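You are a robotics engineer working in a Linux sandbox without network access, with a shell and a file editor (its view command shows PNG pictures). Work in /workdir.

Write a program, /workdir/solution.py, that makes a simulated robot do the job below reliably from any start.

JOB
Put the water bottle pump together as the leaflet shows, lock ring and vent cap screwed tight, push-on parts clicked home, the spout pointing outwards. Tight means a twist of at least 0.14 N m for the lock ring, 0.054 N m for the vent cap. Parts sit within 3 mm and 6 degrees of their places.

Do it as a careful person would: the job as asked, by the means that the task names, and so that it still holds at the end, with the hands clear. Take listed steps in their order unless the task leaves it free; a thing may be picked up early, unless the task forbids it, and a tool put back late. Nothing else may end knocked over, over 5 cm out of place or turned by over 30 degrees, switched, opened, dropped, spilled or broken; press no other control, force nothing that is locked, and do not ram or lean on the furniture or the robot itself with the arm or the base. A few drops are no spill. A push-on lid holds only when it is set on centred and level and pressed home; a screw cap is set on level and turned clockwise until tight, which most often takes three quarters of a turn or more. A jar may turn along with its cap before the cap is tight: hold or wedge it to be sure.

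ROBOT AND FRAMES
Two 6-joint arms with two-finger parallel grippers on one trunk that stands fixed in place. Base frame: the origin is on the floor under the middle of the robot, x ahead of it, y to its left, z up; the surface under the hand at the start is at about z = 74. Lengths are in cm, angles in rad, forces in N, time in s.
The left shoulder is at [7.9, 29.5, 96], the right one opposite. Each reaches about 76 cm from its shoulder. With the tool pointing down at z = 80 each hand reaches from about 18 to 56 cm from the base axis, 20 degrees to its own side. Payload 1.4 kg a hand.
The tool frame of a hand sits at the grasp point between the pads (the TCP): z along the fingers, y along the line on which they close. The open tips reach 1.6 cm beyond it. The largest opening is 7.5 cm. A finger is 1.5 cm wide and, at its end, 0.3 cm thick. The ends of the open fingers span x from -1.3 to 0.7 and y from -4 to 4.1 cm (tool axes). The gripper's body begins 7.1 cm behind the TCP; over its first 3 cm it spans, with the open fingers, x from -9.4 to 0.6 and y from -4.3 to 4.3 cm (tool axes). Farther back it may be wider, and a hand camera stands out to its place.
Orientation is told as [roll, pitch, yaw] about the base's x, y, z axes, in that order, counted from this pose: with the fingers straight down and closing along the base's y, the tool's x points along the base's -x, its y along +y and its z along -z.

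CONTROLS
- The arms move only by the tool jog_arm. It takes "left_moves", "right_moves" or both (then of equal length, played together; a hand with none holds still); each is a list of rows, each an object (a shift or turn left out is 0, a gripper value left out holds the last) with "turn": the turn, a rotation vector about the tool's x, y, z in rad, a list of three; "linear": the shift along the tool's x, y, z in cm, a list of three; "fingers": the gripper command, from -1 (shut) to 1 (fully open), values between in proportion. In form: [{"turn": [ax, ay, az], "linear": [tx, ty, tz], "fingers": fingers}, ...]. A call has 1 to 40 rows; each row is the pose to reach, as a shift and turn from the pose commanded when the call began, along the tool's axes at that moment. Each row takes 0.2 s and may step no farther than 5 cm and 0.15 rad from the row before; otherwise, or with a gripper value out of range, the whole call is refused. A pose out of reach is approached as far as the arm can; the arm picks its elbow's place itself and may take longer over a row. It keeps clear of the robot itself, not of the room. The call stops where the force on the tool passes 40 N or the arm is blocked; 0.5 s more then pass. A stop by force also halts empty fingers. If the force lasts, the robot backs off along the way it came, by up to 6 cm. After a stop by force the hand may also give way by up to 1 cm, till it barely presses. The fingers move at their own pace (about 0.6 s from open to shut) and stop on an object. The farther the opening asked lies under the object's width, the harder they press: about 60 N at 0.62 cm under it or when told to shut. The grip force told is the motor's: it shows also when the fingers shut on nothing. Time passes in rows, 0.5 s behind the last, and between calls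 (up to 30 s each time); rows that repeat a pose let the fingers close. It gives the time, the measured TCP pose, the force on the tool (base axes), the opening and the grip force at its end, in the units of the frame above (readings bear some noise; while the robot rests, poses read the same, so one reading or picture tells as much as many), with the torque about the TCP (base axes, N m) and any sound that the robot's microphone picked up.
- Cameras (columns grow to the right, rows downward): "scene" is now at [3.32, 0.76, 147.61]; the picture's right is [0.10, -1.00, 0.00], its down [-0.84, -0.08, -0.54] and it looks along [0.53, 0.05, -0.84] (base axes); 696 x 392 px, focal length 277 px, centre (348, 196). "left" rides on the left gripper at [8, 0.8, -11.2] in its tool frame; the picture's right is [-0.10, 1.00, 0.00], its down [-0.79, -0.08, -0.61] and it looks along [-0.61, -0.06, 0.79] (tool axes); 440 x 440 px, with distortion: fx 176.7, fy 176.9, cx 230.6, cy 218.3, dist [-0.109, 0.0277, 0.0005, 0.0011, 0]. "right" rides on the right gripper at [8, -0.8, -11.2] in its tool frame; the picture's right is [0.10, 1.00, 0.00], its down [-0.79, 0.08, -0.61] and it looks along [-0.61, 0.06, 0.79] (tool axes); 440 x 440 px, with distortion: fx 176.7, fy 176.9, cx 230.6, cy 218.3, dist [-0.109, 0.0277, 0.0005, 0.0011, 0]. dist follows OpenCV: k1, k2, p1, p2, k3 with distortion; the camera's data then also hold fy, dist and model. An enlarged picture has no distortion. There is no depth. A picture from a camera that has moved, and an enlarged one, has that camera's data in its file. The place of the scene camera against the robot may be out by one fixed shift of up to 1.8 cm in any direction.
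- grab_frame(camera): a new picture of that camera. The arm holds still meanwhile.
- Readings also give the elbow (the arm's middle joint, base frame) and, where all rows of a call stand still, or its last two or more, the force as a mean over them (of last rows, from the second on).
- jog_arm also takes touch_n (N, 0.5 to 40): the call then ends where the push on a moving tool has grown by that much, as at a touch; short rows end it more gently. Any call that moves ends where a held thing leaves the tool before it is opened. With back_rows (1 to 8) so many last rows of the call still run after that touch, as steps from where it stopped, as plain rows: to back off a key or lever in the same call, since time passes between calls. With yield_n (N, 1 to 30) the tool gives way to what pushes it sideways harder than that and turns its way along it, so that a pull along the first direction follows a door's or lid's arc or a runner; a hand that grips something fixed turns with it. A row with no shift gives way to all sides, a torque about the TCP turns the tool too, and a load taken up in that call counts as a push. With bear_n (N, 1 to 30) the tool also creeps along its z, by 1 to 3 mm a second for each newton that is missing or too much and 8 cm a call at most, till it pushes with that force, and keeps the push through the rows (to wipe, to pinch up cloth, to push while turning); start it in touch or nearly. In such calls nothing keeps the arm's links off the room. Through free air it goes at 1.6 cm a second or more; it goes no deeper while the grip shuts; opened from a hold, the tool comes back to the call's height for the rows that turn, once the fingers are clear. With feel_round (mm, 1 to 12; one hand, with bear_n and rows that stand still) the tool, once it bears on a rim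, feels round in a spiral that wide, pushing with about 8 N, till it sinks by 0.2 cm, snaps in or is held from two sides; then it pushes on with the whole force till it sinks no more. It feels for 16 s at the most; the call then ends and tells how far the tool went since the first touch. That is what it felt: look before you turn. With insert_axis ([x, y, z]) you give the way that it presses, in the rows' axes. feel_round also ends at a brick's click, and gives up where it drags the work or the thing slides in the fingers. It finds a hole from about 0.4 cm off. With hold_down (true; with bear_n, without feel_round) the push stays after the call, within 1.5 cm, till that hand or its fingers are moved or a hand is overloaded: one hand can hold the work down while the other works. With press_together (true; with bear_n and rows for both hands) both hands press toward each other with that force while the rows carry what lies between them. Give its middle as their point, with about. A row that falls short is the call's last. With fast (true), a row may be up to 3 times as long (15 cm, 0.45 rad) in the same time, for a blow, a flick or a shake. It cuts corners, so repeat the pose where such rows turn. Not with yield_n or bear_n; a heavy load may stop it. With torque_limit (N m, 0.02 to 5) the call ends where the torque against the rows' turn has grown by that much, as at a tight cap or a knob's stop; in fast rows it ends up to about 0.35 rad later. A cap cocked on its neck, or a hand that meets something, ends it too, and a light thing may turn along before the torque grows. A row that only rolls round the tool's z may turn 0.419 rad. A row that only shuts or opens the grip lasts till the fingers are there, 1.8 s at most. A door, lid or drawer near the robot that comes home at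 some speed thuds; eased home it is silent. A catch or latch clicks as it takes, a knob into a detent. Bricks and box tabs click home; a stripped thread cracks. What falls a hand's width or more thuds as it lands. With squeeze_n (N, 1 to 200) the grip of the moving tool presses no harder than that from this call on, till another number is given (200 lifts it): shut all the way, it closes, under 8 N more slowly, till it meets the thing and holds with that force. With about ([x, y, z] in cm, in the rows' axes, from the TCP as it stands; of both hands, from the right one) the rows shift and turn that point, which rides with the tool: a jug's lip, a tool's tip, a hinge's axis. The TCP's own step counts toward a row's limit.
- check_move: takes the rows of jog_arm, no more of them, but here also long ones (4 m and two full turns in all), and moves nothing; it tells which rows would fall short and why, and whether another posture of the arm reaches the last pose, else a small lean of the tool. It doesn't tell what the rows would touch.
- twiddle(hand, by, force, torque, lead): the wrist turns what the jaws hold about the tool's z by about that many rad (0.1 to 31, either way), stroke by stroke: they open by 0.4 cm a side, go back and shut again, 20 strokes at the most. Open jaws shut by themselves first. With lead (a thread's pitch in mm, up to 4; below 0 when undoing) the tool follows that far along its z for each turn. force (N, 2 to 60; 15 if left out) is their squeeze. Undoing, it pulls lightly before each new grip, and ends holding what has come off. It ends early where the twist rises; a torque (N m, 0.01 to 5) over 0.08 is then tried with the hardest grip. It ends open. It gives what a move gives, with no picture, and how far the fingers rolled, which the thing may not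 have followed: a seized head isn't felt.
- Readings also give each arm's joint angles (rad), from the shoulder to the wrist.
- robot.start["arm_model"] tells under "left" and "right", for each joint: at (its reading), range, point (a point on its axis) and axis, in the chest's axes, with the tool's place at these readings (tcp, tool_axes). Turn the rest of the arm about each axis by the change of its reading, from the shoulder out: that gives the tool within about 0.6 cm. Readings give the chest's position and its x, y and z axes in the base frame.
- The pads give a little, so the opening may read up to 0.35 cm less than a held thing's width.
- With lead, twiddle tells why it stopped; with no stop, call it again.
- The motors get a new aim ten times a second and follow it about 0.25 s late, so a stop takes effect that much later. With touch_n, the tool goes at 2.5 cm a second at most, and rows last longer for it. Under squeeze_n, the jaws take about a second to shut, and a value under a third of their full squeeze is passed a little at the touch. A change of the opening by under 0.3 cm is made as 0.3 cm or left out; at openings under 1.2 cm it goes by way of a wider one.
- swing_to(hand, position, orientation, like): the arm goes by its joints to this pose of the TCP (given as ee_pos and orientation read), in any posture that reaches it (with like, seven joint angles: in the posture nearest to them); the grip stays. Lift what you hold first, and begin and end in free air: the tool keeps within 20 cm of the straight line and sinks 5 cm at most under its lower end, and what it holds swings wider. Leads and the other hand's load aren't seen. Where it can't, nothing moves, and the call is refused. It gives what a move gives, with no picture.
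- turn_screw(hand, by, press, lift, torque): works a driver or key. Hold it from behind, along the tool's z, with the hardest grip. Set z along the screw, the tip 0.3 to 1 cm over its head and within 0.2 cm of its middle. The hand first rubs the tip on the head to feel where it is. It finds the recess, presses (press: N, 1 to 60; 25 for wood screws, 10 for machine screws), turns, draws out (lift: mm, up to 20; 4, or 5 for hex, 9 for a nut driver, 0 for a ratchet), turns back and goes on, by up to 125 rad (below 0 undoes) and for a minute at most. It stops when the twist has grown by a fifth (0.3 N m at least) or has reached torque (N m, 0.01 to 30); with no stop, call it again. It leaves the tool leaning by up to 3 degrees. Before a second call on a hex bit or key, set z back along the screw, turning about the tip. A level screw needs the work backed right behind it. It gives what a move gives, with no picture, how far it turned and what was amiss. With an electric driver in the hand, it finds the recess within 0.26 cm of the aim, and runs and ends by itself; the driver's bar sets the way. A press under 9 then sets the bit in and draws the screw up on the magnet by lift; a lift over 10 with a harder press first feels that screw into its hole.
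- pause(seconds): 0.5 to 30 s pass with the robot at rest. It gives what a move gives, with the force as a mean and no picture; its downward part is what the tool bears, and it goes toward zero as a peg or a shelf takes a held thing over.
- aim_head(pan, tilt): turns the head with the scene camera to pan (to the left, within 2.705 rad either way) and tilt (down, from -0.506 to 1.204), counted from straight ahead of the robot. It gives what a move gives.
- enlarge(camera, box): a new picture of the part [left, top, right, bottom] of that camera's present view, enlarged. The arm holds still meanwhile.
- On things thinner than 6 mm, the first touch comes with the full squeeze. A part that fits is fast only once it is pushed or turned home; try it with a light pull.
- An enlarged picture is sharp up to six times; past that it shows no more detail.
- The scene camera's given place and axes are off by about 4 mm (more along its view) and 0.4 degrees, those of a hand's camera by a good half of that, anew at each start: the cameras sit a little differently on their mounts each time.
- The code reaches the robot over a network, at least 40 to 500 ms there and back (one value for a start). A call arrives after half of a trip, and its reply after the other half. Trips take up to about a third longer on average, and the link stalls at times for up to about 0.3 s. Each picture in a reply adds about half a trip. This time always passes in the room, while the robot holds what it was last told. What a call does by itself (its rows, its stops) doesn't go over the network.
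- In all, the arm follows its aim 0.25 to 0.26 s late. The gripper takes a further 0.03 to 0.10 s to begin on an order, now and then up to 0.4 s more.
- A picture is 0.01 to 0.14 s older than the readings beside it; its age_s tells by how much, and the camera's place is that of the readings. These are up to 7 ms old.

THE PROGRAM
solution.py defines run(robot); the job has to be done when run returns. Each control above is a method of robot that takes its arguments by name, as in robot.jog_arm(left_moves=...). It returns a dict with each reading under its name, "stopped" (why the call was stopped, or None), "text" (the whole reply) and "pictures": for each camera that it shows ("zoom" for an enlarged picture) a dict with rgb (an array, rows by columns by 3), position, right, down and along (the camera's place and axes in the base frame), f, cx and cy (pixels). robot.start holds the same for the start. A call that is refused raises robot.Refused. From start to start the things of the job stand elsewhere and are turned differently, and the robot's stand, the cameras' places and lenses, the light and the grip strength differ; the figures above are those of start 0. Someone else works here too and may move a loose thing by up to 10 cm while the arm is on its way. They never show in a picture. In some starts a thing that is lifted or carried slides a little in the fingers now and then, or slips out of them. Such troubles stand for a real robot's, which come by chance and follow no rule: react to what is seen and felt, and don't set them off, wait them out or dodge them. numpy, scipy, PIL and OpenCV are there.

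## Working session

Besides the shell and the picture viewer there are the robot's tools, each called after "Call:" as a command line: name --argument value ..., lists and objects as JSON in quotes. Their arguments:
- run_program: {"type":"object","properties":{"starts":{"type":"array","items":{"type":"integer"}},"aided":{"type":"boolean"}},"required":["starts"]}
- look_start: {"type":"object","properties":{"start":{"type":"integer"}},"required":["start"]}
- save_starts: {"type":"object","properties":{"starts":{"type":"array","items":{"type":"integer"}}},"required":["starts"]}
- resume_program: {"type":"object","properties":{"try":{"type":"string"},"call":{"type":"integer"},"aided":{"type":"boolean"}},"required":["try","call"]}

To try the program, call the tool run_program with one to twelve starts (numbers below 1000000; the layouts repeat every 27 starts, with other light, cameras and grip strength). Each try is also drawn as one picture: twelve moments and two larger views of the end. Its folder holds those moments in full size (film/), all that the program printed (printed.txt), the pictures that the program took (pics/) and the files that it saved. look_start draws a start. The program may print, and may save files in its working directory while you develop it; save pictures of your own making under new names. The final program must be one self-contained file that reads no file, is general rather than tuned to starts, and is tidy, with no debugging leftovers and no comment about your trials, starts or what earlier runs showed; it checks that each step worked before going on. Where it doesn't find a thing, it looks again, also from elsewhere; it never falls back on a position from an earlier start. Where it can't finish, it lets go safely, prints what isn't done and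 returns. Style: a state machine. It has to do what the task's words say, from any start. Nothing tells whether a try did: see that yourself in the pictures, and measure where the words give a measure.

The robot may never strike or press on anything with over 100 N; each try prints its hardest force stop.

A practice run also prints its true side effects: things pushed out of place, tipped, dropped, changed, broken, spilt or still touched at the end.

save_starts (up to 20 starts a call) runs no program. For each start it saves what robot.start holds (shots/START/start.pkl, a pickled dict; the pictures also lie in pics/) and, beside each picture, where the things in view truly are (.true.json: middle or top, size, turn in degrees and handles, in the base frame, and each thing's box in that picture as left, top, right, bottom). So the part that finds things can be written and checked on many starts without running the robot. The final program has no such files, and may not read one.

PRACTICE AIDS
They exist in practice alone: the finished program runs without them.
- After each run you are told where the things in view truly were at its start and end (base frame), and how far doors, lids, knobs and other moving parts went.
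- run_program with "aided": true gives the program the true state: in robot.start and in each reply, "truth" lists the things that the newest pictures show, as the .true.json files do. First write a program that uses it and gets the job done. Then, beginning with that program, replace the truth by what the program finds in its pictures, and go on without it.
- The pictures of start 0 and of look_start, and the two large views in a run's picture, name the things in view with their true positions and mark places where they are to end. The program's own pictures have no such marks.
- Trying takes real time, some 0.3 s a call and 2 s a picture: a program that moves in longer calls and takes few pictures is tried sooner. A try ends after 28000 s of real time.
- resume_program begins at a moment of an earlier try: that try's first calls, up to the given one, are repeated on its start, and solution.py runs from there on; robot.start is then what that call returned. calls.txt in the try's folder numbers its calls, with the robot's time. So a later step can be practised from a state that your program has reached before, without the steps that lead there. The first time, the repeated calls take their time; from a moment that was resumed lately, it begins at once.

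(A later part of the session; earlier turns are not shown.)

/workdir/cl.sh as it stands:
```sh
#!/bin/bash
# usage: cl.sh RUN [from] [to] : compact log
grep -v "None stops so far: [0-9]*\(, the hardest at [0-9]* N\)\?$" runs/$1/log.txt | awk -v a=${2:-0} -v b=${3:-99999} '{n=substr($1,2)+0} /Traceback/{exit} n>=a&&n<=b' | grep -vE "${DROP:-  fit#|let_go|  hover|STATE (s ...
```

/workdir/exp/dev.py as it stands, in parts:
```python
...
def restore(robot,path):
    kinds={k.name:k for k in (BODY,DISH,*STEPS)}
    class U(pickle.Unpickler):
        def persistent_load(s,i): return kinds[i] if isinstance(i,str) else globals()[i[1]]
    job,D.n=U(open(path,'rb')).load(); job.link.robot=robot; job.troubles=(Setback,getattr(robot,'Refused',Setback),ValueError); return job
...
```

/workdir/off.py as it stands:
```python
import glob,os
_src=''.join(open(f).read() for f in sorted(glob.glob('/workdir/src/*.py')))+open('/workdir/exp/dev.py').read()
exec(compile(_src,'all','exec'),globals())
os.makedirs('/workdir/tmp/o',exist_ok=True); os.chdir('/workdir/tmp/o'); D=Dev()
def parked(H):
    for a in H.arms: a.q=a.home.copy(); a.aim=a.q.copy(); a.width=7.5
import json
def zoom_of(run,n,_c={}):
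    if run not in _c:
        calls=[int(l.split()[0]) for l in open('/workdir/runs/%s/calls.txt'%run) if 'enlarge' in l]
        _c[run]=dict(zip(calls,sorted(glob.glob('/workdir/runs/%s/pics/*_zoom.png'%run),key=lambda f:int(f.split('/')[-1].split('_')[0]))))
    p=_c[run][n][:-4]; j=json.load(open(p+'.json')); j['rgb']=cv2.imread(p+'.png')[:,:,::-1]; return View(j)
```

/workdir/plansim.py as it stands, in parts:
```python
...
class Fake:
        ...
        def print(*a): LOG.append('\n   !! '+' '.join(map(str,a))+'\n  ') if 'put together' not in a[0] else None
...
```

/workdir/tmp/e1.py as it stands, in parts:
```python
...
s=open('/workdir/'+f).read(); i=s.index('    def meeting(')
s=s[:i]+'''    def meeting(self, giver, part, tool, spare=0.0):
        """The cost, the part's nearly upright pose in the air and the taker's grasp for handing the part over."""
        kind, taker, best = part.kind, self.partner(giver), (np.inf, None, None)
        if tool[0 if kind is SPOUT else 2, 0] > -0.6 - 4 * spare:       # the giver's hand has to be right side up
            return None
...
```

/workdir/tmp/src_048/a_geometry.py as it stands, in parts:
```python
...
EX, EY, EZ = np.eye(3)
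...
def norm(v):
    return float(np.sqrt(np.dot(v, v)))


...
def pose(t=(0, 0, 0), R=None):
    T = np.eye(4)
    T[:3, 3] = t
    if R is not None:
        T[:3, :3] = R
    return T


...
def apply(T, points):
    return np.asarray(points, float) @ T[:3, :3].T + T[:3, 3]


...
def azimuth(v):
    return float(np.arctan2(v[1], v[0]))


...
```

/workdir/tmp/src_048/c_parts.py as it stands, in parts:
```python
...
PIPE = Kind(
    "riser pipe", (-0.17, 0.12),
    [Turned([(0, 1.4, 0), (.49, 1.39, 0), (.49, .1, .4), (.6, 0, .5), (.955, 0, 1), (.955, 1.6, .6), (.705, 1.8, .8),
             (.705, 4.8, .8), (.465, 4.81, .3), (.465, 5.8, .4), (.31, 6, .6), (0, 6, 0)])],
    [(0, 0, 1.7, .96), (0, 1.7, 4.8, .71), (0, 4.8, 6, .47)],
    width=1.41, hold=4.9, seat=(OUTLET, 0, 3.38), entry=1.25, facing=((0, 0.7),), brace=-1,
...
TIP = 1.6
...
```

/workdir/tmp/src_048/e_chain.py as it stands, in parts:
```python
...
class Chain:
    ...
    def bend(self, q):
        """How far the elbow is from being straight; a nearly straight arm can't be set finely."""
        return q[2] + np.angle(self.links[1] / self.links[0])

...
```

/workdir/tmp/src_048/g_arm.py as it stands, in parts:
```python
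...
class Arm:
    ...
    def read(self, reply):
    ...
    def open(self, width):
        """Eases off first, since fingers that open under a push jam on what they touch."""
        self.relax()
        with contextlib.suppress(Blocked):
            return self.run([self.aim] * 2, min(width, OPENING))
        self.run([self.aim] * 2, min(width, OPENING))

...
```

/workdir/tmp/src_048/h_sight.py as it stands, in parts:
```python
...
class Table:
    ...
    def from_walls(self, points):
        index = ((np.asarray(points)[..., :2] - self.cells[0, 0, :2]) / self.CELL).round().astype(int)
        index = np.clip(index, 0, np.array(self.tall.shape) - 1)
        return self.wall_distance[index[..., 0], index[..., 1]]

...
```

Call:
run_program --starts '[67,80,66,54,55,56,57,58,59,60,61,62]'

```text
start 67: the program ran to its end; ended at 2022 s after 1119 calls; force stops 0; side effects: none; picture: runs/048_start67/film.png
truly, at the start (base frame, cm): pump body middle [35.9, 4.8, 76.9], turned 26.0 degrees; seal ring middle [75.5, 4.1, 74.4], turned -150.0 degrees; valve ball middle [50.7, 3.5, 75.2], turned -138.0 degrees; bellows middle [65.0, -2.8, 77.6], turned -64.0 degrees; valve cage middle [58.4, -13.0, 75.3], turned -39.0 degrees; lock ring middle [41.7, -10.2, 74.9], turned -63.0 degrees; vent cap middle [52.4, -3.8, 74.8], turned 30.0 degrees; riser pipe middle [26.0, -19.5, 74.8], turned -127.0 degrees; spout middle [43.6, -26.3, 74.8], turned -43.0 degrees; press top middle [51.5, -19.2, 75.0], turned -6.0 degrees; leaflet middle [64.7, -31.0, 87.3], turned -135.0 degrees; reflector middle [15.6, -48.1, 75.2], turned -135.0 degrees; small dish middle [50.7, 3.5, 74.5], turned -138.0 degrees; back door middle [32.9, 85.4, 101.9], turned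 to 91.0 degrees (shut 0.0, open 92.0)
truly, at the end (base frame, cm): pump body middle [35.2, -4.1, 76.9], turned -51.0 degrees; valve ball middle [35.1, -4.0, 79.8], turned 24.0 degrees; bellows middle [35.2, -3.9, 82.4], turned 24.0 degrees; valve cage middle [35.1, -4.0, 80.1], turned 165.0 degrees; lock ring middle [35.1, -4.0, 79.3], turned -134.0 degrees; vent cap middle [32.1, -0.2, 78.0], turned -38.0 degrees; riser pipe middle [38.3, -7.8, 80.4], turned 174.0 degrees; spout middle [40.1, -10.0, 83.6], turned -50.0 degrees; press top middle [35.2, -3.9, 86.0], turned -86.0 degrees; leaflet middle [21.8, -71.3, 87.3], turned -135.0 degrees; leaflet middle [64.7, -31.0, 87.3], turned -135.0 degrees; spot lamp base middle [-0.7, -48.8, 76.9], turned -135.0 degrees
truly, parts that move: back door turns from 0 (shut) to 92 (open) degrees: 91 at the start, 91 to 91 on the way, 91 at the end
The pump is put together.

start 80: the program ran to its end; ended at 1961 s after 1056 calls; force stops 0; side effects: none; picture: runs/048_start80/film.png
truly, at the start (base frame, cm): pump body middle [56.0, 18.4, 76.9], turned 100.0 degrees; seal ring middle [63.0, -2.3, 74.4], turned -140.0 degrees; valve ball middle [49.5, 7.0, 75.2], turned -143.0 degrees; bellows middle [42.1, -12.4, 77.6], turned 139.0 degrees; valve cage middle [74.9, 16.5, 75.3], turned -177.0 degrees; lock ring middle [47.7, -20.8, 74.9], turned 167.0 degrees; vent cap middle [40.6, -26.1, 74.8], turned -111.0 degrees; riser pipe middle [51.2, -11.7, 74.8], turned -89.0 degrees; spout middle [34.8, -19.0, 74.8], turned -103.0 degrees; press top middle [44.5, -1.5, 75.0], turned -125.0 degrees; reflector middle [15.6, -48.1, 75.2], turned -135.0 degrees; frosted lens middle [14.1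, -38.2, 74.8], turned -135.0 degrees; leaflet middle [21.8, -71.3, 87.3], turned -135.0 degrees; small dish middle [49.5, 7.0, 74.5], turned -143.0 degrees; spot lamp base middle [-0.7, -48.8, 76.9], turned -135.0 degrees; louvre middle [-1.4, -66.5, 74.8], turned -135.0 degrees
truly, at the end (base frame, cm): pump body middle [33.5, -5.0, 76.9], turned -49.0 degrees; bellows middle [33.4, -4.9, 82.4], turned 135.0 degrees; valve cage middle [33.4, -4.9, 80.1], turned 58.0 degrees; lock ring middle [33.4, -4.9, 79.3], turned 113.0 degrees; vent cap middle [30.2, -1.3, 78.0], turned -54.0 degrees; riser pipe middle [36.7, -8.6, 80.4], turned 145.0 degrees; spout middle [38.6, -10.8, 83.6], turned -49.0 degrees; press top middle [33.4, -4.9, 86.0], turned 140.0 degrees; reflector middle [15.6, -48.1, 75.2], turned -135.0 degrees; leaflet middle [21.8, -71.3, 87.3], turned -135.0 degrees; spot lamp base middle [-0.7, -48.8, 76.9], turned -135.0 degrees; leaflet middle [67.7, -25.9, 87.3], turned -133.0 degrees
fetch: the seal ring is not where it was
The pump is put together.

start 66: the program ran to its end; ended at 2205 s after 1036 calls; force stops 0; side effects: none; picture: runs/048_start66/film.png
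truly, at the start (base frame, cm): pump body middle [37.3, -14.7, 76.9], turned -75.0 degrees; seal ring middle [57.2, 0.2, 74.4], turned -11.0 degrees; valve ball middle [50.7, 13.4, 75.2], turned -86.0 degrees; bellows middle [49.7, -10.5, 77.6], turned -171.0 degrees; valve cage middle [58.7, 12.8, 75.3], turned 100.0 degrees; lock ring middle [46.2, 24.3, 74.9], turned -33.0 degrees; vent cap middle [50.1, 2.5, 74.8], turned -27.0 degrees; riser pipe middle [54.0, -31.9, 74.8], turned -108.0 degrees; spout middle [64.9, -7.4, 74.8], turned -121.0 degrees; press top middle [58.6, -17.0, 75.0], turned 104.0 degrees; small dish middle [50.7, 13.4, 74.5], turned -86.0 degrees
truly, at the end (base frame, cm): pump body middle [42.0, -7.8, 76.9], turned -44.0 degrees; seal ring middle [41.8, -7.7, 78.4], turned 32.0 degrees; bellows middle [41.9, -7.7, 82.4], turned 83.0 degrees; valve cage middle [41.9, -7.7, 80.1], turned 146.0 degrees; lock ring middle [41.9, -7.7, 79.3], turned 167.0 degrees; vent cap middle [38.4, -4.3, 78.0], turned -89.0 degrees; riser pipe middle [45.5, -11.1, 80.4], turned 151.0 degrees; spout middle [47.6, -13.1, 83.6], turned -43.0 degrees; press top middle [41.9, -7.7, 86.0], turned 85.0 degrees; new lamp disc middle [42.0, -55.0, 74.9], turned -90.0 degrees; frosted lens middle [52.0, -52.0, 74.8], turned -90.0 degrees; small dish middle [50.7, 13.0, 74.5], turned -82.0 degrees; reflector middle [60.0, -58.0, 75.2], turned -90.0 degrees; spot lamp base middle [49.0, -70.0, 76.9], turned -90.0 degrees
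The pump is put together.

start 54: the program ran to its end; ended at 2017 s after 951 calls; force stops 0; side effects: none; picture: runs/048_start54/film.png
truly, at the start (base frame, cm): pump body middle [49.0, 1.4, 76.9], turned -98.0 degrees; seal ring middle [57.8, -2.6, 74.4], turned -31.0 degrees; valve ball middle [46.4, 17.2, 75.2], turned -120.0 degrees; bellows middle [34.6, 19.7, 77.6], turned 105.0 degrees; valve cage middle [47.1, 29.6, 75.3], turned 165.0 degrees; lock ring middle [50.5, -13.5, 74.9], turned 114.0 degrees; vent cap middle [42.8, -12.9, 74.8], turned 132.0 degrees; riser pipe middle [41.4, -2.6, 74.8], turned 158.0 degrees; spout middle [34.4, 1.0, 74.8], turned 129.0 degrees; press top middle [51.0, -25.9, 75.0], turned -49.0 degrees; new lamp disc middle [37.0, -50.0, 74.9], turned -90.0 degrees; small dish middle [46.4, 17.2, 74.5], turned -120.0 degrees; frosted lens middle [47.0, -47.0, 74.8], turned -90.0 degrees; spot lamp base middle [44.0, -65.0, 76.9], turned -90.0 degrees; reflector middle [55.0, -53.0, 75.2], turned -90.0 degrees; burnt lamp disc middle [33.0, -75.0, 74.9], turned -90.0 degrees
truly, at the end (base frame, cm): pump body middle [38.4, -16.1, 76.9], turned -72.0 degrees; seal ring middle [38.5, -15.9, 78.4], turned -60.0 degrees; valve ball middle [38.4, -15.9, 79.8], turned -148.0 degrees; bellows middle [38.4, -15.9, 82.4], turned -18.0 degrees; valve cage middle [38.4, -15.9, 80.1], turned -70.0 degrees; lock ring middle [38.4, -15.9, 79.3], turned -102.0 degrees; vent cap middle [36.9, -11.3, 78.0], turned -124.0 degrees; riser pipe middle [39.9, -20.7, 80.4], turned -177.0 degrees; spout middle [40.8, -23.4, 83.6], turned -71.0 degrees; press top middle [38.4, -15.9, 86.0], turned -31.0 degrees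; new lamp disc middle [37.0, -50.0, 74.9], turned -90.0 degrees; frosted lens middle [47.0, -47.0, 74.8], turned -90.0 degrees; small dish middle [46.4, 17.2, 74.5], turned -120.0 degrees; reflector middle [55.0, -53.0, 75.2], turned -90.0 degrees; spot lamp base middle [44.0, -65.0, 76.9], turned -90.0 degrees
fetch: the seal ring is not where it was
The pump is put together.

start 55: the program ran to its end; ended at 1860 s after 1036 calls; force stops 0; side effects: none; picture: runs/048_start55/film.png
truly, at the start (base frame, cm): pump body middle [45.3, -16.1, 76.9], turned 131.0 degrees; seal ring middle [64.8, 40.1, 74.4], turned 133.0 degrees; valve ball middle [43.4, 19.9, 75.2], turned -92.0 degrees; bellows middle [41.9, 27.5, 77.6], turned -28.0 degrees; valve cage middle [36.7, 13.2, 75.3], turned -28.0 degrees; lock ring middle [60.0, 15.1, 74.9], turned 115.0 degrees; vent cap middle [57.4, -8.0, 74.8], turned 135.0 degrees; riser pipe middle [40.8, -4.0, 74.8], turned -178.0 degrees; spout middle [44.9, 7.3, 74.8], turned -85.0 degrees; press top middle [51.9, 3.5, 75.0], turned 115.0 degrees; small dish middle [43.4, 19.9, 74.5], turned -92.0 degrees
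truly, at the end (base frame, cm): pump body middle [42.3, -17.7, 76.9], turned -63.0 degrees; seal ring middle [42.3, -17.5, 78.4], turned -77.0 degrees; valve ball middle [42.3, -17.6, 79.8], turned 14.0 degrees; bellows middle [42.3, -17.6, 82.4], turned -156.0 degrees; valve cage middle [42.3, -17.6, 80.1], turned 165.0 degrees; lock ring middle [42.3, -17.6, 79.3], turned -29.0 degrees; vent cap middle [40.1, -13.3, 78.0], turned -115.0 degrees; riser pipe middle [44.6, -22.0, 80.4], turned 161.0 degrees; spout middle [45.9, -24.5, 83.6], turned -62.0 degrees; press top middle [42.3, -17.6, 86.0], turned 109.0 degrees; new lamp disc middle [42.0, -45.0, 74.9], turned -90.0 degrees; frosted lens middle [52.0, -42.0, 74.8], turned -90.0 degrees; small dish middle [43.3, 19.8, 74.5], turned -91.0 degrees; spot lamp base middle [49.0, -60.0, 76.9], turned -90.0 degrees; reflector middle [60.0, -48.0, 75.2], turned -90.0 degrees; burnt lamp disc middle [38.0, -70.0, 74.9], turned -90.0 degrees
fit: the right arm stopped in row 9 (right hand): the held thing left the tool; the commanded pose is now the measured one
fetch: the seal ring is not where it was
The pump is put together.

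start 56: the program ran to its end; ended at 1972 s after 1024 calls; force stops 0; side effects: none; picture: runs/048_start56/film.png
truly, at the start (base frame, cm): pump body middle [59.3, -0.4, 76.9], turned 102.0 degrees; seal ring middle [55.3, 11.7, 74.4], turned -98.0 degrees; valve ball middle [54.3, 23.1, 75.2], turned -122.0 degrees; bellows middle [46.8, 14.8, 77.6], turned 107.0 degrees; valve cage middle [51.2, 32.0, 75.3], turned -119.0 degrees; lock ring middle [63.9, 14.5, 74.9], turned 25.0 degrees; vent cap middle [49.9, -2.5, 74.8], turned -100.0 degrees; riser pipe middle [58.4, -20.0, 74.8], turned -77.0 degrees; spout middle [36.7, 16.2, 74.8], turned -124.0 degrees; press top middle [40.3, -17.3, 75.0], turned 116.0 degrees; new lamp disc middle [42.0, -45.0, 74.9], turned -90.0 degrees; frosted lens middle [52.0, -42.0, 74.8], turned -90.0 degrees; spot lamp base middle [49.0, -60.0, 76.9], turned -90.0 degrees; small dish middle [54.3, 23.1, 74.5], turned -122.0 degrees; burnt lamp disc middle [38.0, -70.0, 74.9], turned -90.0 degrees; reflector middle [60.0, -48.0, 75.2], turned -90.0 degrees
truly, at the end (base frame, cm): pump body middle [38.7, -5.9, 76.9], turned -49.0 degrees; seal ring middle [38.7, -5.7, 78.4], turned 34.0 degrees; valve ball middle [38.6, -5.8, 79.8], turned 106.0 degrees; bellows middle [38.6, -5.8, 82.4], turned -84.0 degrees; lock ring middle [38.6, -5.8, 79.3], turned -153.0 degrees; vent cap middle [35.5, -2.2, 78.0], turned -74.0 degrees; riser pipe middle [41.9, -9.5, 80.4], turned 177.0 degrees; spout middle [43.8, -11.6, 83.6], turned -48.0 degrees; press top middle [38.6, -5.8, 86.0], turned -169.0 degrees; new lamp disc middle [42.0, -45.0, 74.9], turned -90.0 degrees; frosted lens middle [52.0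, -42.0, 74.8], turned -90.0 degrees; spot lamp base middle [49.0, -60.0, 76.9], turned -90.0 degrees; small dish middle [54.3, 23.1, 74.5], turned -122.0 degrees; reflector middle [60.0, -48.0, 75.2], turned -90.0 degrees; burnt lamp disc middle [38.0, -70.0, 74.9], turned -90.0 degrees
fetch: the valve cage is not where it was
The pump is put together.

start 57: the program ran to its end; ended at 2260 s after 1120 calls; force stops 0; side effects: none; picture: runs/048_start57/film.png
truly, at the start (base frame, cm): pump body middle [57.2, -11.5, 76.9], turned -100.0 degrees; seal ring middle [57.4, 22.6, 74.4], turned -174.0 degrees; valve ball middle [52.2, 9.3, 75.2], turned -110.0 degrees; bellows middle [47.0, -2.7, 77.6], turned -46.0 degrees; valve cage middle [41.3, 25.8, 75.3], turned -157.0 degrees; lock ring middle [39.9, 15.4, 74.9], turned 31.0 degrees; vent cap middle [50.7, -22.8, 74.8], turned 163.0 degrees; riser pipe middle [60.3, -22.4, 74.8], turned -171.0 degrees; spout middle [37.9, -19.3, 74.8], turned 53.0 degrees; press top middle [65.5, 7.8, 75.0], turned 9.0 degrees; small dish middle [52.2, 9.3, 74.5], turned -110.0 degrees; new lamp disc middle [42.0, -55.0, 74.9], turned -90.0 degrees; frosted lens middle [52.0, -52.0, 74.8], turned -90.0 degrees
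truly, at the end (base frame, cm): pump body middle [40.3, -3.8, 76.9], turned -44.0 degrees; valve ball middle [40.2, -3.7, 79.8], turned 42.0 degrees; bellows middle [40.3, -3.7, 82.4], turned -66.0 degrees; valve cage middle [40.2, -3.7, 80.1], turned -172.0 degrees; lock ring middle [40.2, -3.7, 79.3], turned 170.0 degrees; vent cap middle [36.8, -0.3, 78.0], turned -151.0 degrees; riser pipe middle [43.8, -7.1, 80.4], turned 120.0 degrees; spout middle [45.8, -9.1, 83.6], turned -44.0 degrees; press top middle [40.3, -3.7, 86.0], turned 41.0 degrees; new lamp disc middle [42.0, -55.0, 74.9], turned -90.0 degrees; frosted lens middle [52.0, -52.0, 74.8], turned -90.0 degrees; reflector middle [60.0, -58.0, 75.2], turned -90.0 degrees
fetch: the seal ring is not where it was
fetch: the right arm can't go straight there
fetch: the right arm can't go straight there
fetch: the right arm can't go straight there
fetch: the right arm can't go straight there
The pump is put together.

start 58: the program ran to its end; ended at 2033 s after 1055 calls; force stops 0; side effects: none; picture: runs/048_start58/film.png
truly, at the start (base frame, cm): pump body middle [49.0, 1.0, 76.9], turned -107.0 degrees; seal ring middle [38.4, 16.1, 74.4], turned 26.0 degrees; valve ball middle [48.6, 23.0, 75.2], turned -87.0 degrees; bellows middle [46.3, 34.7, 77.6], turned 109.0 degrees; valve cage middle [56.4, 14.1, 75.3], turned 126.0 degrees; lock ring middle [60.9, 23.2, 74.9], turned -9.0 degrees; vent cap middle [50.7, -24.2, 74.8], turned 116.0 degrees; riser pipe middle [37.4, 4.4, 74.8], turned -163.0 degrees; spout middle [42.4, -14.5, 74.8], turned 122.0 degrees; press top middle [45.8, 14.3, 75.0], turned -167.0 degrees; small dish middle [48.6, 23.0, 74.5],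 turned -87.0 degrees; new lamp disc middle [42.0, -45.0, 74.9], turned -90.0 degrees; frosted lens middle [52.0, -42.0, 74.8], turned -90.0 degrees
truly, at the end (base frame, cm): pump body middle [38.5, -4.1, 76.9], turned -53.0 degrees; seal ring middle [38.4, -3.9, 78.4], turned 33.0 degrees; bellows middle [38.4, -3.9, 82.4], turned 128.0 degrees; valve cage middle [38.4, -4.0, 80.1], turned 162.0 degrees; lock ring middle [38.4, -4.0, 79.3], turned 23.0 degrees; vent cap middle [35.5, -0.1, 78.0], turned -176.0 degrees; riser pipe middle [41.4, -8.0, 80.4], turned 83.0 degrees; spout middle [43.0, -10.3, 83.6], turned -54.0 degrees; press top middle [38.4, -3.9, 86.0], turned -169.0 degrees; new lamp disc middle [42.0, -45.0, 74.9], turned -90.0 degrees; frosted lens middle [52.0, -42.0, 74.8], turned -90.0 degrees; small dish middle [48.7, 23.0, 74.5], turned -87.0 degrees; spot lamp base middle [49.0, -60.0, 76.9], turned -90.0 degrees; reflector middle [60.0, -48.0, 75.2], turned -90.0 degrees; burnt lamp disc middle [38.0, -70.0, 74.9], turned -90.0 degrees
fetch: the left arm stopped in row 4 (left hand): the held thing left the tool; the commanded pose is now the measured one
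fetch: the riser pipe is not where it was
The pump is put together.

start 59: the program ran to its end; ended at 2175 s after 1116 calls; force stops 0; side effects: none; picture: runs/048_start59/film.png
truly, at the start (base frame, cm): pump body middle [42.0, -12.4, 76.9], turned 174.0 degrees; seal ring middle [52.2, 26.1, 74.4], turned -65.0 degrees; bellows middle [48.0, 18.1, 77.6], turned 103.0 degrees; valve cage middle [33.7, 12.6, 75.3], turned 100.0 degrees; lock ring middle [68.5, 31.0, 74.9], turned -38.0 degrees; vent cap middle [55.8, 16.8, 74.8], turned 77.0 degrees; riser pipe middle [46.7, 0.1, 74.8], turned -112.0 degrees; spout middle [39.6, 5.5, 74.8], turned 74.0 degrees; press top middle [53.4, -11.1, 75.0], turned -1.0 degrees; small dish middle [57.1, 7.7, 74.5], turned -114.0 degrees; new lamp disc middle [42.0, -45.0, 74.9], turned -90.0 degrees; frosted lens middle [52.0, -42.0, 74.8], turned -90.0 degrees
truly, at the end (base frame, cm): pump body middle [39.9, -8.0, 76.9], turned -46.0 degrees; bellows middle [39.7, -7.9, 82.4], turned -22.0 degrees; valve cage middle [39.8, -7.9, 80.1], turned -81.0 degrees; lock ring middle [39.8, -7.9, 79.3], turned 40.0 degrees; vent cap middle [36.4, -4.5, 78.0], turned 150.0 degrees; riser pipe middle [43.2, -11.5, 80.4], turned 179.0 degrees; spout middle [45.2, -13.5, 83.6], turned -45.0 degrees; press top middle [39.7, -7.9, 86.0], turned -83.0 degrees; new lamp disc middle [42.0, -45.0, 74.9], turned -90.0 degrees; frosted lens middle [52.0, -42.0, 74.8], turned -90.0 degrees; spot lamp base middle [49.0, -60.0, 76.9], turned -90.0 degrees; reflector middle [60.0, -48.0, 75.2], turned -90.0 degrees; burnt lamp disc middle [38.0, -70.0, 74.9], turned -90.0 degrees
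The pump is put together.

start 60: the program ran to its end; ended at 2241 s after 1340 calls; force stops 0; side effects: none; picture: runs/048_start60/film.png
truly, at the start (base frame, cm): pump body middle [52.9, -11.8, 76.9], turned -3.0 degrees; seal ring middle [65.4, 22.5, 74.4], turned -108.0 degrees; valve ball middle [54.1, 13.1, 75.2], turned -92.0 degrees; bellows middle [62.6, -7.6, 77.6], turned 6.0 degrees; valve cage middle [53.4, 36.3, 75.3], turned 79.0 degrees; lock ring middle [61.7, -0.4, 74.9], turned -101.0 degrees; vent cap middle [36.6, 15.1, 74.8], turned 117.0 degrees; riser pipe middle [64.8, 12.6, 74.8], turned -88.0 degrees; spout middle [39.8, -22.7, 74.8], turned -146.0 degrees; press top middle [39.8, -0.5, 75.0], turned 161.0 degrees; small dish middle [54.1, 13.1, 74.5], turned -92.0 degrees
truly, at the end (base frame, cm): pump body middle [41.7, 11.9, 76.9], turned 56.0 degrees; seal ring middle [41.6, 11.7, 78.4], turned 12.0 degrees; valve ball middle [41.6, 11.8, 79.8], turned -56.0 degrees; bellows middle [41.6, 11.8, 82.4], turned -150.0 degrees; lock ring middle [41.6, 11.8, 79.3], turned 94.0 degrees; vent cap middle [38.9, 7.8, 78.0], turned 25.0 degrees; riser pipe middle [44.4, 15.9, 80.4], turned -80.0 degrees; spout middle [46.1, 18.2, 83.6], turned 55.0 degrees; press top middle [41.6, 11.8, 86.0], turned -162.0 degrees; new lamp disc middle [42.0, -50.0, 74.9], turned -90.0 degrees; frosted lens middle [52.0, -47.0, 74.8], turned -90.0 degrees; reflector middle [60.0, -53.0, 75.2], turned -90.0 degrees; spot lamp base middle [49.7, -66.9, 76.9], turned -82.0 degrees
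fetch: the seal ring is not where it was
fit: the right arm stopped in row 8 (right hand): the arm was blocked; the commanded pose is now the measured one
fetch: the riser pipe is not where it was
fetch: the riser pipe is not where it was
survey: the riser pipe is nowhere to be seen
fetch: the riser pipe can't be handed over as it is held
The pump is put together.

start 61: the program ran to its end; ended at 2173 s after 1021 calls; force stops 0; side effects: none; picture: runs/048_start61/film.png
truly, at the start (base frame, cm): pump body middle [39.2, 2.4, 76.9], turned -96.0 degrees; seal ring middle [57.6, 17.1, 74.4], turned 57.0 degrees; valve ball middle [53.7, 9.0, 75.2], turned -117.0 degrees; bellows middle [48.4, -12.7, 77.6], turned 12.0 degrees; valve cage middle [65.1, 4.8, 75.3], turned 35.0 degrees; lock ring middle [59.7, -0.4, 74.9], turned -48.0 degrees; vent cap middle [52.8, -22.3, 74.8], turned -82.0 degrees; riser pipe middle [35.4, -29.3, 74.8], turned -114.0 degrees; spout middle [25.4, -12.2, 74.8], turned -43.0 degrees; press top middle [36.0, -11.4, 75.0], turned 50.0 degrees; small dish middle [53.7, 9.0, 74.5], turned -117.0 degrees; frosted lens middle [14.1, -38.2, 74.8], turned -135.0 degrees; leaflet middle [68.7, -25.6, 87.3], turned -135.0 degrees
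truly, at the end (base frame, cm): pump body middle [37.9, 1.5, 76.9], turned 40.0 degrees; seal ring middle [37.8, 1.5, 78.4], turned -103.0 degrees; valve ball middle [37.8, 1.4, 79.8], turned 96.0 degrees; bellows middle [37.8, 1.5, 82.4], turned 119.0 degrees; valve cage middle [37.8, 1.4, 80.1], turned 31.0 degrees; lock ring middle [37.8, 1.4, 79.3], turned -143.0 degrees; vent cap middle [34.1, -1.6, 78.0], turned -178.0 degrees; riser pipe middle [41.7, 4.6, 80.4], turned -156.0 degrees; spout middle [43.9, 6.4, 83.6], turned 39.0 degrees; press top middle [37.8, 1.5, 86.0], turned 9.0 degrees; leaflet middle [21.8, -71.3, 87.3], turned -135.0 degrees; spot lamp base middle [-0.7, -48.8, 76.9], turned -135.0 degrees
fetch: the lock ring is not where it was
The pump is put together.

start 62: the program ran to its end; ended at 2593 s after 1239 calls; force stops 0; side effects: none; picture: runs/048_start62/film.png
truly, at the start (base frame, cm): pump body middle [39.8, 26.7, 76.9], turned -71.0 degrees; seal ring middle [21.6, 4.2, 74.4], turned 143.0 degrees; valve ball middle [32.0, 12.8, 75.2], turned -128.0 degrees; bellows middle [49.6, 3.3, 77.6], turned 66.0 degrees; valve cage middle [24.4, 19.5, 75.3], turned -167.0 degrees; lock ring middle [50.4, -7.4, 74.9], turned -119.0 degrees; vent cap middle [30.7, 3.5, 74.8], turned 175.0 degrees; riser pipe middle [20.3, 11.7, 74.8], turned -170.0 degrees; spout middle [38.9, -5.3, 74.8], turned 108.0 degrees; press top middle [26.4, -7.4, 75.0], turned 171.0 degrees; small dish middle [32.0, 12.8, 74.5], turned -128.0 degrees; leaflet middle [66.1, 8.9, 87.3], turned -89.0 degrees; pump carton middle [70.0, 38.0, 81.5], turned -76.0 degrees
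truly, at the end (base frame, cm): pump body middle [41.2, 9.7, 76.9], turned 65.0 degrees; seal ring middle [41.2, 9.5, 78.4], turned -93.0 degrees; valve ball middle [41.1, 9.5, 79.8], turned 37.0 degrees; bellows middle [41.1, 9.5, 82.4], turned -91.0 degrees; valve cage middle [41.1, 9.5, 80.1], turned 32.0 degrees; lock ring middle [41.1, 9.5, 79.3], turned -20.0 degrees; vent cap middle [39.1, 5.2, 78.0], turned -5.0 degrees; riser pipe middle [43.2, 14.1, 80.4], turned 169.0 degrees; spout middle [44.3, 16.7, 83.6], turned 67.0 degrees; press top middle [41.1, 9.5, 86.0], turned -168.0 degrees; new lamp disc middle [27.0, -45.0, 74.9], turned -90.0 degrees; frosted lens middle [37.0, -42.0, 74.8], turned -90.0 degrees; reflector middle [45.0, -48.0, 75.2], turned -90.0 degrees; spot lamp base middle [34.0, -60.0, 76.9], turned -90.0 degrees; small dish middle [32.0, 12.8, 74.5], turned -128.0 degrees; burnt lamp disc middle [23.0, -70.0, 74.9], turned -90.0 degrees
fit: the lock ring catches on the bellows
fit: the lock ring catches on the bellows
fetch: the vent cap is not where it was
The pump is put together.
```

```bash
cd /workdir; grep TROUBLE runs/048_start{60,57,62,55,58}/log.txt | sed 's/runs.048_//; s/log.txt//' | cut -c1-260
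```

```text
start60/:[54 64] TROUBLE Lost('the seal ring is not where it was') reach < take < pick < move < <genexpr> < bring < fetch
start60/:[265 335] TROUBLE Blocked('the right arm stopped in row 8 (right hand): the arm was blocked; the commanded pose is now the measured one') run < bear < push < push_ < set_on < fit
start60/:[866 1530] TROUBLE Lost('the riser pipe is not where it was') reach < take < pick < move < <genexpr> < bring < fetch
start60/:[907 1596] TROUBLE Lost('the riser pipe is not where it was') reach < take < pick < move < <genexpr> < bring < fetch
start60/:[962 1646] TROUBLE Setback('the riser pipe is nowhere to be seen') survey
start60/:[1055 1792] TROUBLE Setback("the riser pipe can't be handed over as it is held") hand_over < bring < fetch
start57/:[73 118] TROUBLE Lost('the seal ring is not where it was') reach < take < pick < bring < fetch
start57/:[823 1702] TROUBLE Setback("the right arm can't go straight there") slide_to < put_down < move < <genexpr> < bring < fetch
start57/:[853 1756] TROUBLE Setback("the right arm can't go straight there") slide_to < put_down < move < <genexpr> < bring < fetch
start57/:[890 1827] TROUBLE Setback("the right arm can't go straight there") slide_to < put_down < move < <genexpr> < bring < fetch
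start57/:[921 1887] TROUBLE Setback("the right arm can't go straight there") slide_to < put_down < move < <genexpr> < bring < fetch
start62/:[434 755] TROUBLE Setback('the lock ring catches on the bellows') hook < set_on < fit
start62/:[547 936] TROUBLE Setback('the lock ring catches on the bellows') hook < set_on < fit
start62/:[766 1495] TROUBLE Lost('the vent cap is not where it was') reach < take < pick < bring < fetch
start55/:[88 124] TROUBLE Blocked('the right arm stopped in row 9 (right hand): the held thing left the tool; the commanded pose is now the measured one') run < follow < travel < approach < set_on < fit
start55/:[103 143] TROUBLE Lost('the seal ring is not where it was') reach < take < pick < bring < fetch
start58/:[60 94] TROUBLE Blocked('the left arm stopped in row 4 (left hand): the held thing left the tool; the commanded pose is now the measured one') run < follow < travel < put_down < move < station < fetch
start58/:[771 1524] TROUBLE Lost('the riser pipe is not where it was') reach < take < pick < bring < fetch
```

View /workdir/runs/048_start60/film.png

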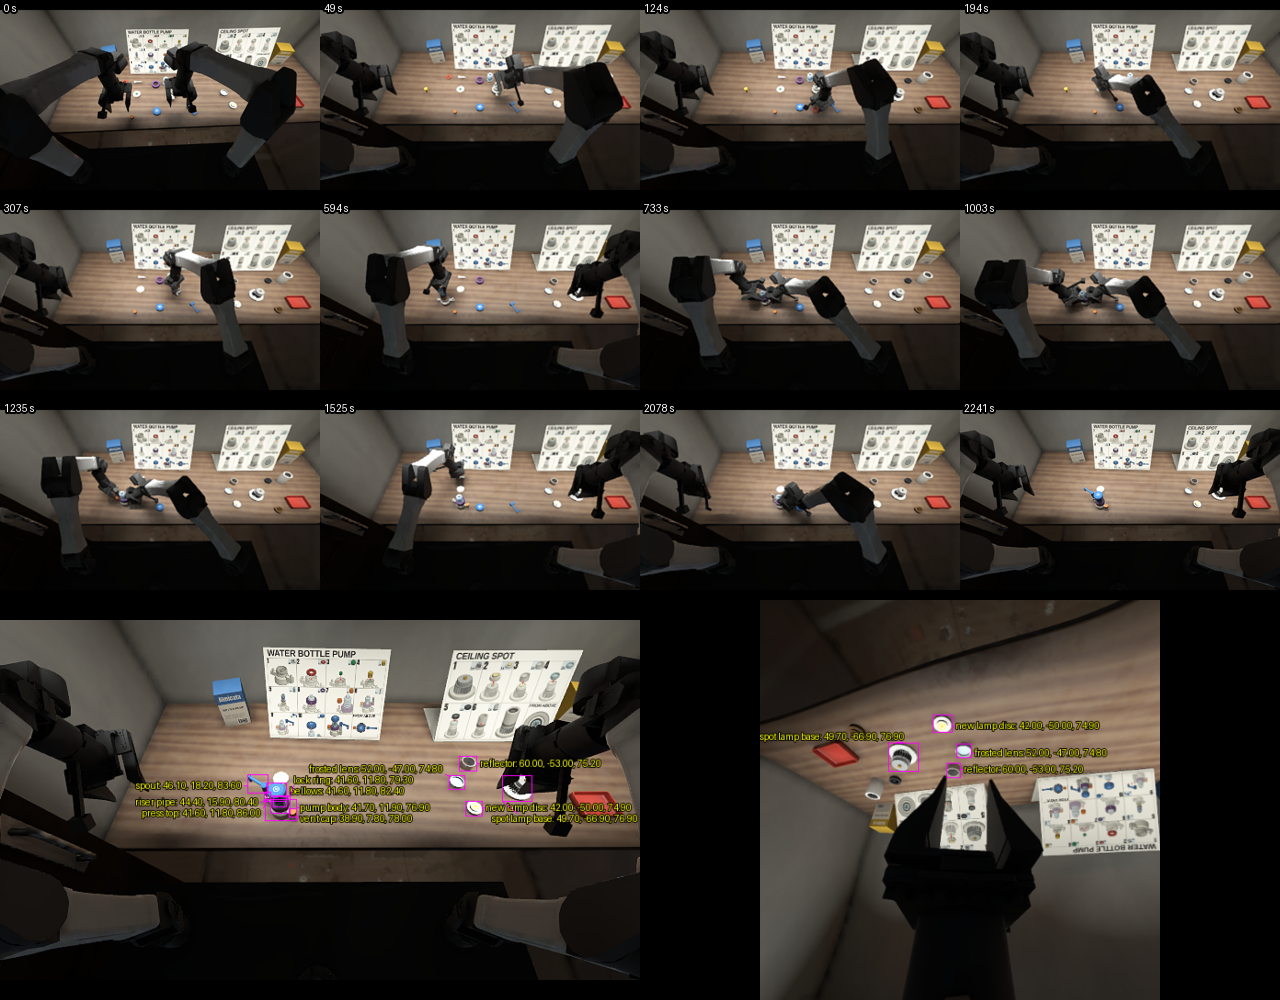

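```bash
cd /workdir && DROP='let_go|station|  hover|fit#.* s (dish|press|pump|spout)' W=150 ./cl.sh 048_start60 845 1075 | head -130
```

```text
846 put_down left 
848 fit#282 l pump body 0.74 453 [-0.05 -0.2  -0.06] [-0.7 -0.8  0.3]
851 descend [-0.22 -0.01  0.06  0.84  0.61  0.33] F [ 0.  1.  4. -6. -4. -2.]
854 STATE survey riser pipe
860 fit#287 s riser pipe 0.79 109 [-0.02 -0.    0.02] [-0. -0. -0.]
860 STATE fetch riser pipe
860 move riser pipe 
860 take riser pipe left 0.67
862 fit#288 l riser pipe 0.77 261 [ 0.08 -0.06  0.03] [ 0.  -0.  -1.1]
866 fit#289 l riser pipe 0.22 368 [0.81 0.28 0.06] [-0.8 -0.1  0.9]
866 TROUBLE Lost('the riser pipe is not where it was') reach < take < pick < move < <genexpr> < bring < fetch
866 STATE recover riser pipe
868 STATE survey riser pipe
873 fit#294 s riser pipe 0.76 110 [ 1.27  0.1  -0.01] [ 0.2 -0.1 -4.6]
873 STATE fetch riser pipe
873 move riser pipe 
873 move riser pipe 
873 move riser pipe 
873 drag riser pipe
875 fit#295 l riser pipe 0.83 222 [ 0.14 -0.04  0.  ] [-0.1  0.  -0.7]
879 fit#296 l riser pipe 0.79 316 [-0.07 -0.05 -0.18] [ 0.1  0.  -0.2]
882 descend [-0.15  0.01 -0.41 -0.19 -0.53  0.43] F [-5.  1.  3.  4. -5.  4.]
887 STATE survey riser pipe
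894 search riser pipe   -> False
894 seek riser pipe
896 fit#301 l pump body 0.83 807 [ 0.06 -0.03 -0.03] [ 0.2 -0.1 -0.3]
897 fit#302 l riser pipe 0.17 221 [-0.43 -0.01  0.08] [-0.8  7.6 -0.2]
904 fit#303 l riser pipe 0.57 79 [0.02 0.13 0.04] [0.3 0.1 1. ]
904 search riser pipe     -> True
905 STATE fetch riser pipe
905 move riser pipe 
905 take riser pipe right 0.67
907 fit#304 r riser pipe 0.27 140 [-2.85  2.25 -0.25] [ 0.3  0.2 -1.1]
907 TROUBLE Lost('the riser pipe is not where it was') reach < take < pick < move < <genexpr> < bring < fetch
907 STATE recover riser pipe
908 STATE survey riser pipe
915 search riser pipe   -> False
915 seek riser pipe
917 fit#309 l pump body 0.75 671 [ 0.07 -0.09 -0.08] [ 0.  -0.1 -0.3]
918 fit#310 l riser pipe 0.14 233 [-0.48  0.    0.72] [-2.8 -2.   0. ]
925 search riser pipe   -> False
927 search riser pipe   -> False
931 search riser pipe    -> False
937 search riser pipe   -> False
943 search riser pipe     -> False
949 search riser pipe   -> False
955 search riser pipe   -> False
961 search riser pipe   -> False
962 TROUBLE Setback('the riser pipe is nowhere to be seen') survey
962 STATE recover riser pipe
962 STATE survey riser pipe
968 search riser pipe   -> False
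968 seek riser pipe
970 fit#315 l pump body 0.75 677 [ 0.1  -0.07 -0.06] [-0.2 -0.  -0.1]
971 fit#316 l riser pipe 0.11 229 [ 0.2  -0.08  0.21] [-1.3 -6.1  0. ]
977 search riser pipe     -> False
981 search riser pipe    -> False
985 search riser pipe    -> False
988 fit#317 l riser pipe 0.78 152 [-0.05  0.05  0.07] [-0.2  0.1  0.1]
988 search riser pipe   -> True
989 STATE fetch riser pipe
989 move riser pipe 
989 move riser pipe 
989 move riser pipe 
989 drag riser pipe
991 fit#318 l riser pipe 0.82 209 [-0.21  0.24  0.03] [ 0.4 -0.3  0.6]
997 fit#319 l riser pipe 0.82 291 [-0.05  0.15 -0.14] [ 0.4 -0.1  0.1]
1002 descend [-0.07 -0.07 -0.18 -0.12 -0.2   0.22] F [-6.  2.  3.  0.  4. -5.]
1007 STATE survey riser pipe
1013 fit#324 s riser pipe 0.79 109 [ 0.03  0.01 -0.03] [ 0.4 -0.  -0. ]
1013 search riser pipe   -> True
1013 STATE fetch riser pipe
1013 move riser pipe 
1013 take riser pipe left 0.67
1015 fit#325 l riser pipe 0.75 261 [ 0.09 -0.03  0.04] [-0.2 -0.  -1.1]
1020 fit#326 l riser pipe 0.76 365 [-0.01  0.01 -0.05] [0.1 0.  0.2]
1028 descend [ 0.04 -0.19  0.14  0.1  -0.1  -0.32] F [-5.  1.  2.  7.  4.  3.]
1030 put_down left 
1032 fit#327 l riser pipe 0.80 307 [ 0.31 -0.03 -0.16] [-2.3 -2.3 -1.4]
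1036 descend [-0.13 -0.08  0.08  0.01 -0.52 -0.15] F [-1.  3.  3.  6. 11. -7.]
1039 STATE survey riser pipe
1044 fit#332 s riser pipe 0.78 129 [ 0.42  0.37 -0.02] [ 0.1  0.1 -2.5]
1044 STATE fetch riser pipe
1044 take riser pipe right 0.20
1046 fit#333 r riser pipe 0.82 274 [0.02 0.04 0.14] [-0.1 -0.1 -0.2]
1049 fit#334 r riser pipe 0.72 389 [-0.04  0.02  0.17] [0.1 0.1 0.1]
1052 descend [-0.08  0.   -0.01 -0.2  -0.37  0.03] F [-4. -2.  3.  5.  0.  0.]
1054 hand_over right
1055 fit#335 r riser pipe 0.89 349 [-0.12  0.02  0.22] [0.6 0.4 0.5]
1055 TROUBLE Setback("the riser pipe can't be handed over as it is held") hand_over < bring < fetch
1055 STATE recover riser pipe
1061 put_away right
1061 put_down right 
1063 fit#340 r riser pipe 0.83 333 [0.07 0.12 0.06] [ 0.8  0.8 -0.5]
1068 descend [ 0.11  0.08  0.19  0.13 -0.82  0.24] F [ -2.  -2.   7.  -9. -13.   1.]
1072 STATE survey riser pipe
```

```bash
cd /workdir && cat > tmp/t.py <<'E'
exec(open('/workdir/off.py').read())
run='048_start60'
for cp in ('860_fetch','873_fetch','905_fetch','989_fetch','1013_fetch','1044_fetch'):
    H=restore(None,'/workdir/runs/%s/cp/%s.pkl'%(run,cp)); p=H.parts[PIPE]; print(cp,p.middle,np.degrees(azimuth(p.pose[:3,2])).round(),'wall',H.sight.table.from_walls(p.middle))
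rec=pickle.load(open('/workdir/runs/%s/rec.pkl'%run,'rb'))
for n,name,k,r,st in rec:
    if 861<=n<=867 or 880<=n<=887 or 1002<=n<=1007:
        aim,q,T=st[0]; print(n,name,'tip',apply(T,TIP*EZ),'F',r['left_ft_force'],'bend %.2f'%H.arms[0].chain.bend(q),'lag',((aim-q)*1000).round(), r['stopped'])
# nearest approach of the right hand to the lamp base
d=[(norm((T[:3,3]-(49,-65,78))),n,T[:3,3]) for n,name,k,r,st in rec for aim,q,T in st[1:]]
print(sorted(d,key=lambda x:x[0])[:4])
ims=[]
for n in (855,888,909,1008):
    try: v=zoom_of(run,n)
    except KeyError: print('no',n); continue
    ims.append(cv2.resize(v.rgb[40:280,200:660,::-1],None,fx=1.6,fy=1.6))
cv2.imwrite('/workdir/tmp/m.png',np.vstack([np.hstack(ims[:2]),np.hstack(ims[2:4])]))
E
grep enlarge runs/048_start60/calls.txt | awk '$1>850&&$1<1015{printf "%s ",$1}'; python tmp/t.py
```

```text
856 857 858 859 860 862 866 869 870 871 872 873 875 879 889 890 891 892 893 894 896 897 901 902 903 904 907 909 910 911 912 913 914 915 917 918 921 922 923 924 925 927 929 930 931 933 934 935 936 937 940 941 942 943 945 946 947 948 949 951 952 953 954 955 957 958 959 960 961 963 964 965 966 967 968 970 971 974 975 976 977 979 980 981 983 984 985 987 988 991 997 1009 1010 1011 1012 1013 860_fetch [64.82 13.23 74.84] -87.0 wall 9.013878
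873_fetch [65.86 13.25 74.84] -92.0 wall 8.062258
905_fetch [ 51.6  -66.54  74.85] 111.0 wall 21.5
989_fetch [69.21 11.6  74.85] -126.0 wall 5.0
1013_fetch [62.59 13.98 74.83] -93.0 wall 11.672618
1044_fetch [44.31 -9.75 74.85] -49.0 wall 29.0
861 jog_arm tip [63.34 15.41 77.69] F [-15.0, 3.0, 0.6] bend 0.59 lag [ -0.  33. -42. -27. -25. -35.] None
863 jog_arm tip [64.54 14.87 75.99] F [-16.2, 3.2, 1.0] bend 0.50 lag [  8.  39. -44.  36. -17. -19.] None
864 jog_arm tip [65.67 14.62 76.13] F [2.5, -0.8, 2.2] bend 0.50 lag [ 7. 20.  3. -2. -9. -7.] None
865 jog_arm tip [65.07 14.72 76.33] F [-8.3, 2.0, 1.2] bend 0.49 lag [  6.  22.   5. -18.  -8.  -6.] None
867 jog_arm tip [64.81 14.8  77.15] F [16.1, -3.8, -1.9] bend 0.51 lag [ -7. -44.  14.  29.  20. -18.] None
880 jog_arm tip [68.28 12.54 77.88] F [-1.8, 1.2, 2.9] bend 1.22 lag [  4.  29.  -1. -13.  -9.   7.] None
881 jog_arm tip [68.41 12.71 77.91] F [-3.2, 0.9, 2.7] bend 1.22 lag [  7.  27.   0. -13. -10.   6.] None
882 jog_arm tip [67.66 12.77 75.49] F [-5.2, 0.6, 2.7] bend 1.22 lag [  3.  24.  -3.  -4. -11.   7.] None
883 jog_arm tip [67.65 12.81 75.16] F [-0.2, -0.1, 5.3] bend 1.22 lag [ 3. 45. 17. 42. 10. -6.] None
884 jog_arm tip [62.08 15.89 74.25] F [5.1, -1.2, -4.2] bend 1.54 lag [ -5. -22.  16.  14.  16. -18.] None
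885 jog_arm tip [59.69 17.61 74.09] F [7.9, -3.0, -3.0] bend 1.67 lag [-11. -28.  25.   3.   7. -20.] None
886 jog_arm tip [59.64 17.77 74.07] F [-1.7, 0.1, 0.5] bend 1.67 lag [-1.  0. -2. -1. -0. -1.] None
887 jog_arm tip [58.53 17.86 77.51] F [6.2, -1.9, -4.8] bend 1.75 lag [ -9. -36.  19.  29. -23. -17.] None
1002 jog_arm tip [71.5  11.11 75.78] F [-5.6, 2.1, 2.8] bend 0.96 lag [ 4. 28. -3. -7. 10.  4.] None
1003 jog_arm tip [71.41 11.05 75.25] F [-1.9, 1.0, 5.3] bend 0.96 lag [ 1. 44. 18. 42. 10. -6.] None
1004 jog_arm tip [66.02 13.02 75.46] F [8.2, -1.7, -2.4] bend 1.37 lag [ -2. -16.  29.  35. -21. -21.] None
1005 jog_arm tip [62.89 13.54 75.37] F [7.2, -1.7, -2.9] bend 1.55 lag [ -4. -17.  27.  32. -12. -18.] None
1006 jog_arm tip [62.91 13.6  75.42] F [0.7, -0.9, 0.2] bend 1.55 lag [-1. -1. -3.  8. -1. -3.] None
1007 jog_arm tip [61.61 13.76 78.9 ] F [6.1, -1.0, -5.5] bend 1.65 lag [  6. -36.  16.  33.  16.  -4.] None
[(5.531700105420581, 906, array([ 51.97, -67.89,  81.67])), (30.798869470776868, 1175, array([ 42.24, -34.99,  76.42])), (30.84424175752763, 1177, array([ 41.75, -35.11,  75.65])), (30.84424175752763, 1178, array([ 41.75, -35.11,  75.65]))]
no 855
no 888
no 1008Traceback (most recent call last):
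  File "/workdir/tmp/t.py", line 17, in <module>
    cv2.imwrite('/workdir/tmp/m.png',np.vstack([np.hstack(ims[:2]),np.hstack(ims[2:4])]))
                                                                   ~~~~~~~~~^^^^^^^^^^
    return _nx.concatenate(arrs, 1, dtype=dtype, casting=casting)
           ~~~~~~~~~~~~~~~^^^^^^^^^^^^^^^^^^^^^^^^^^^^^^^^^^^^^^^
ValueError: need at least one array to concatenate
```

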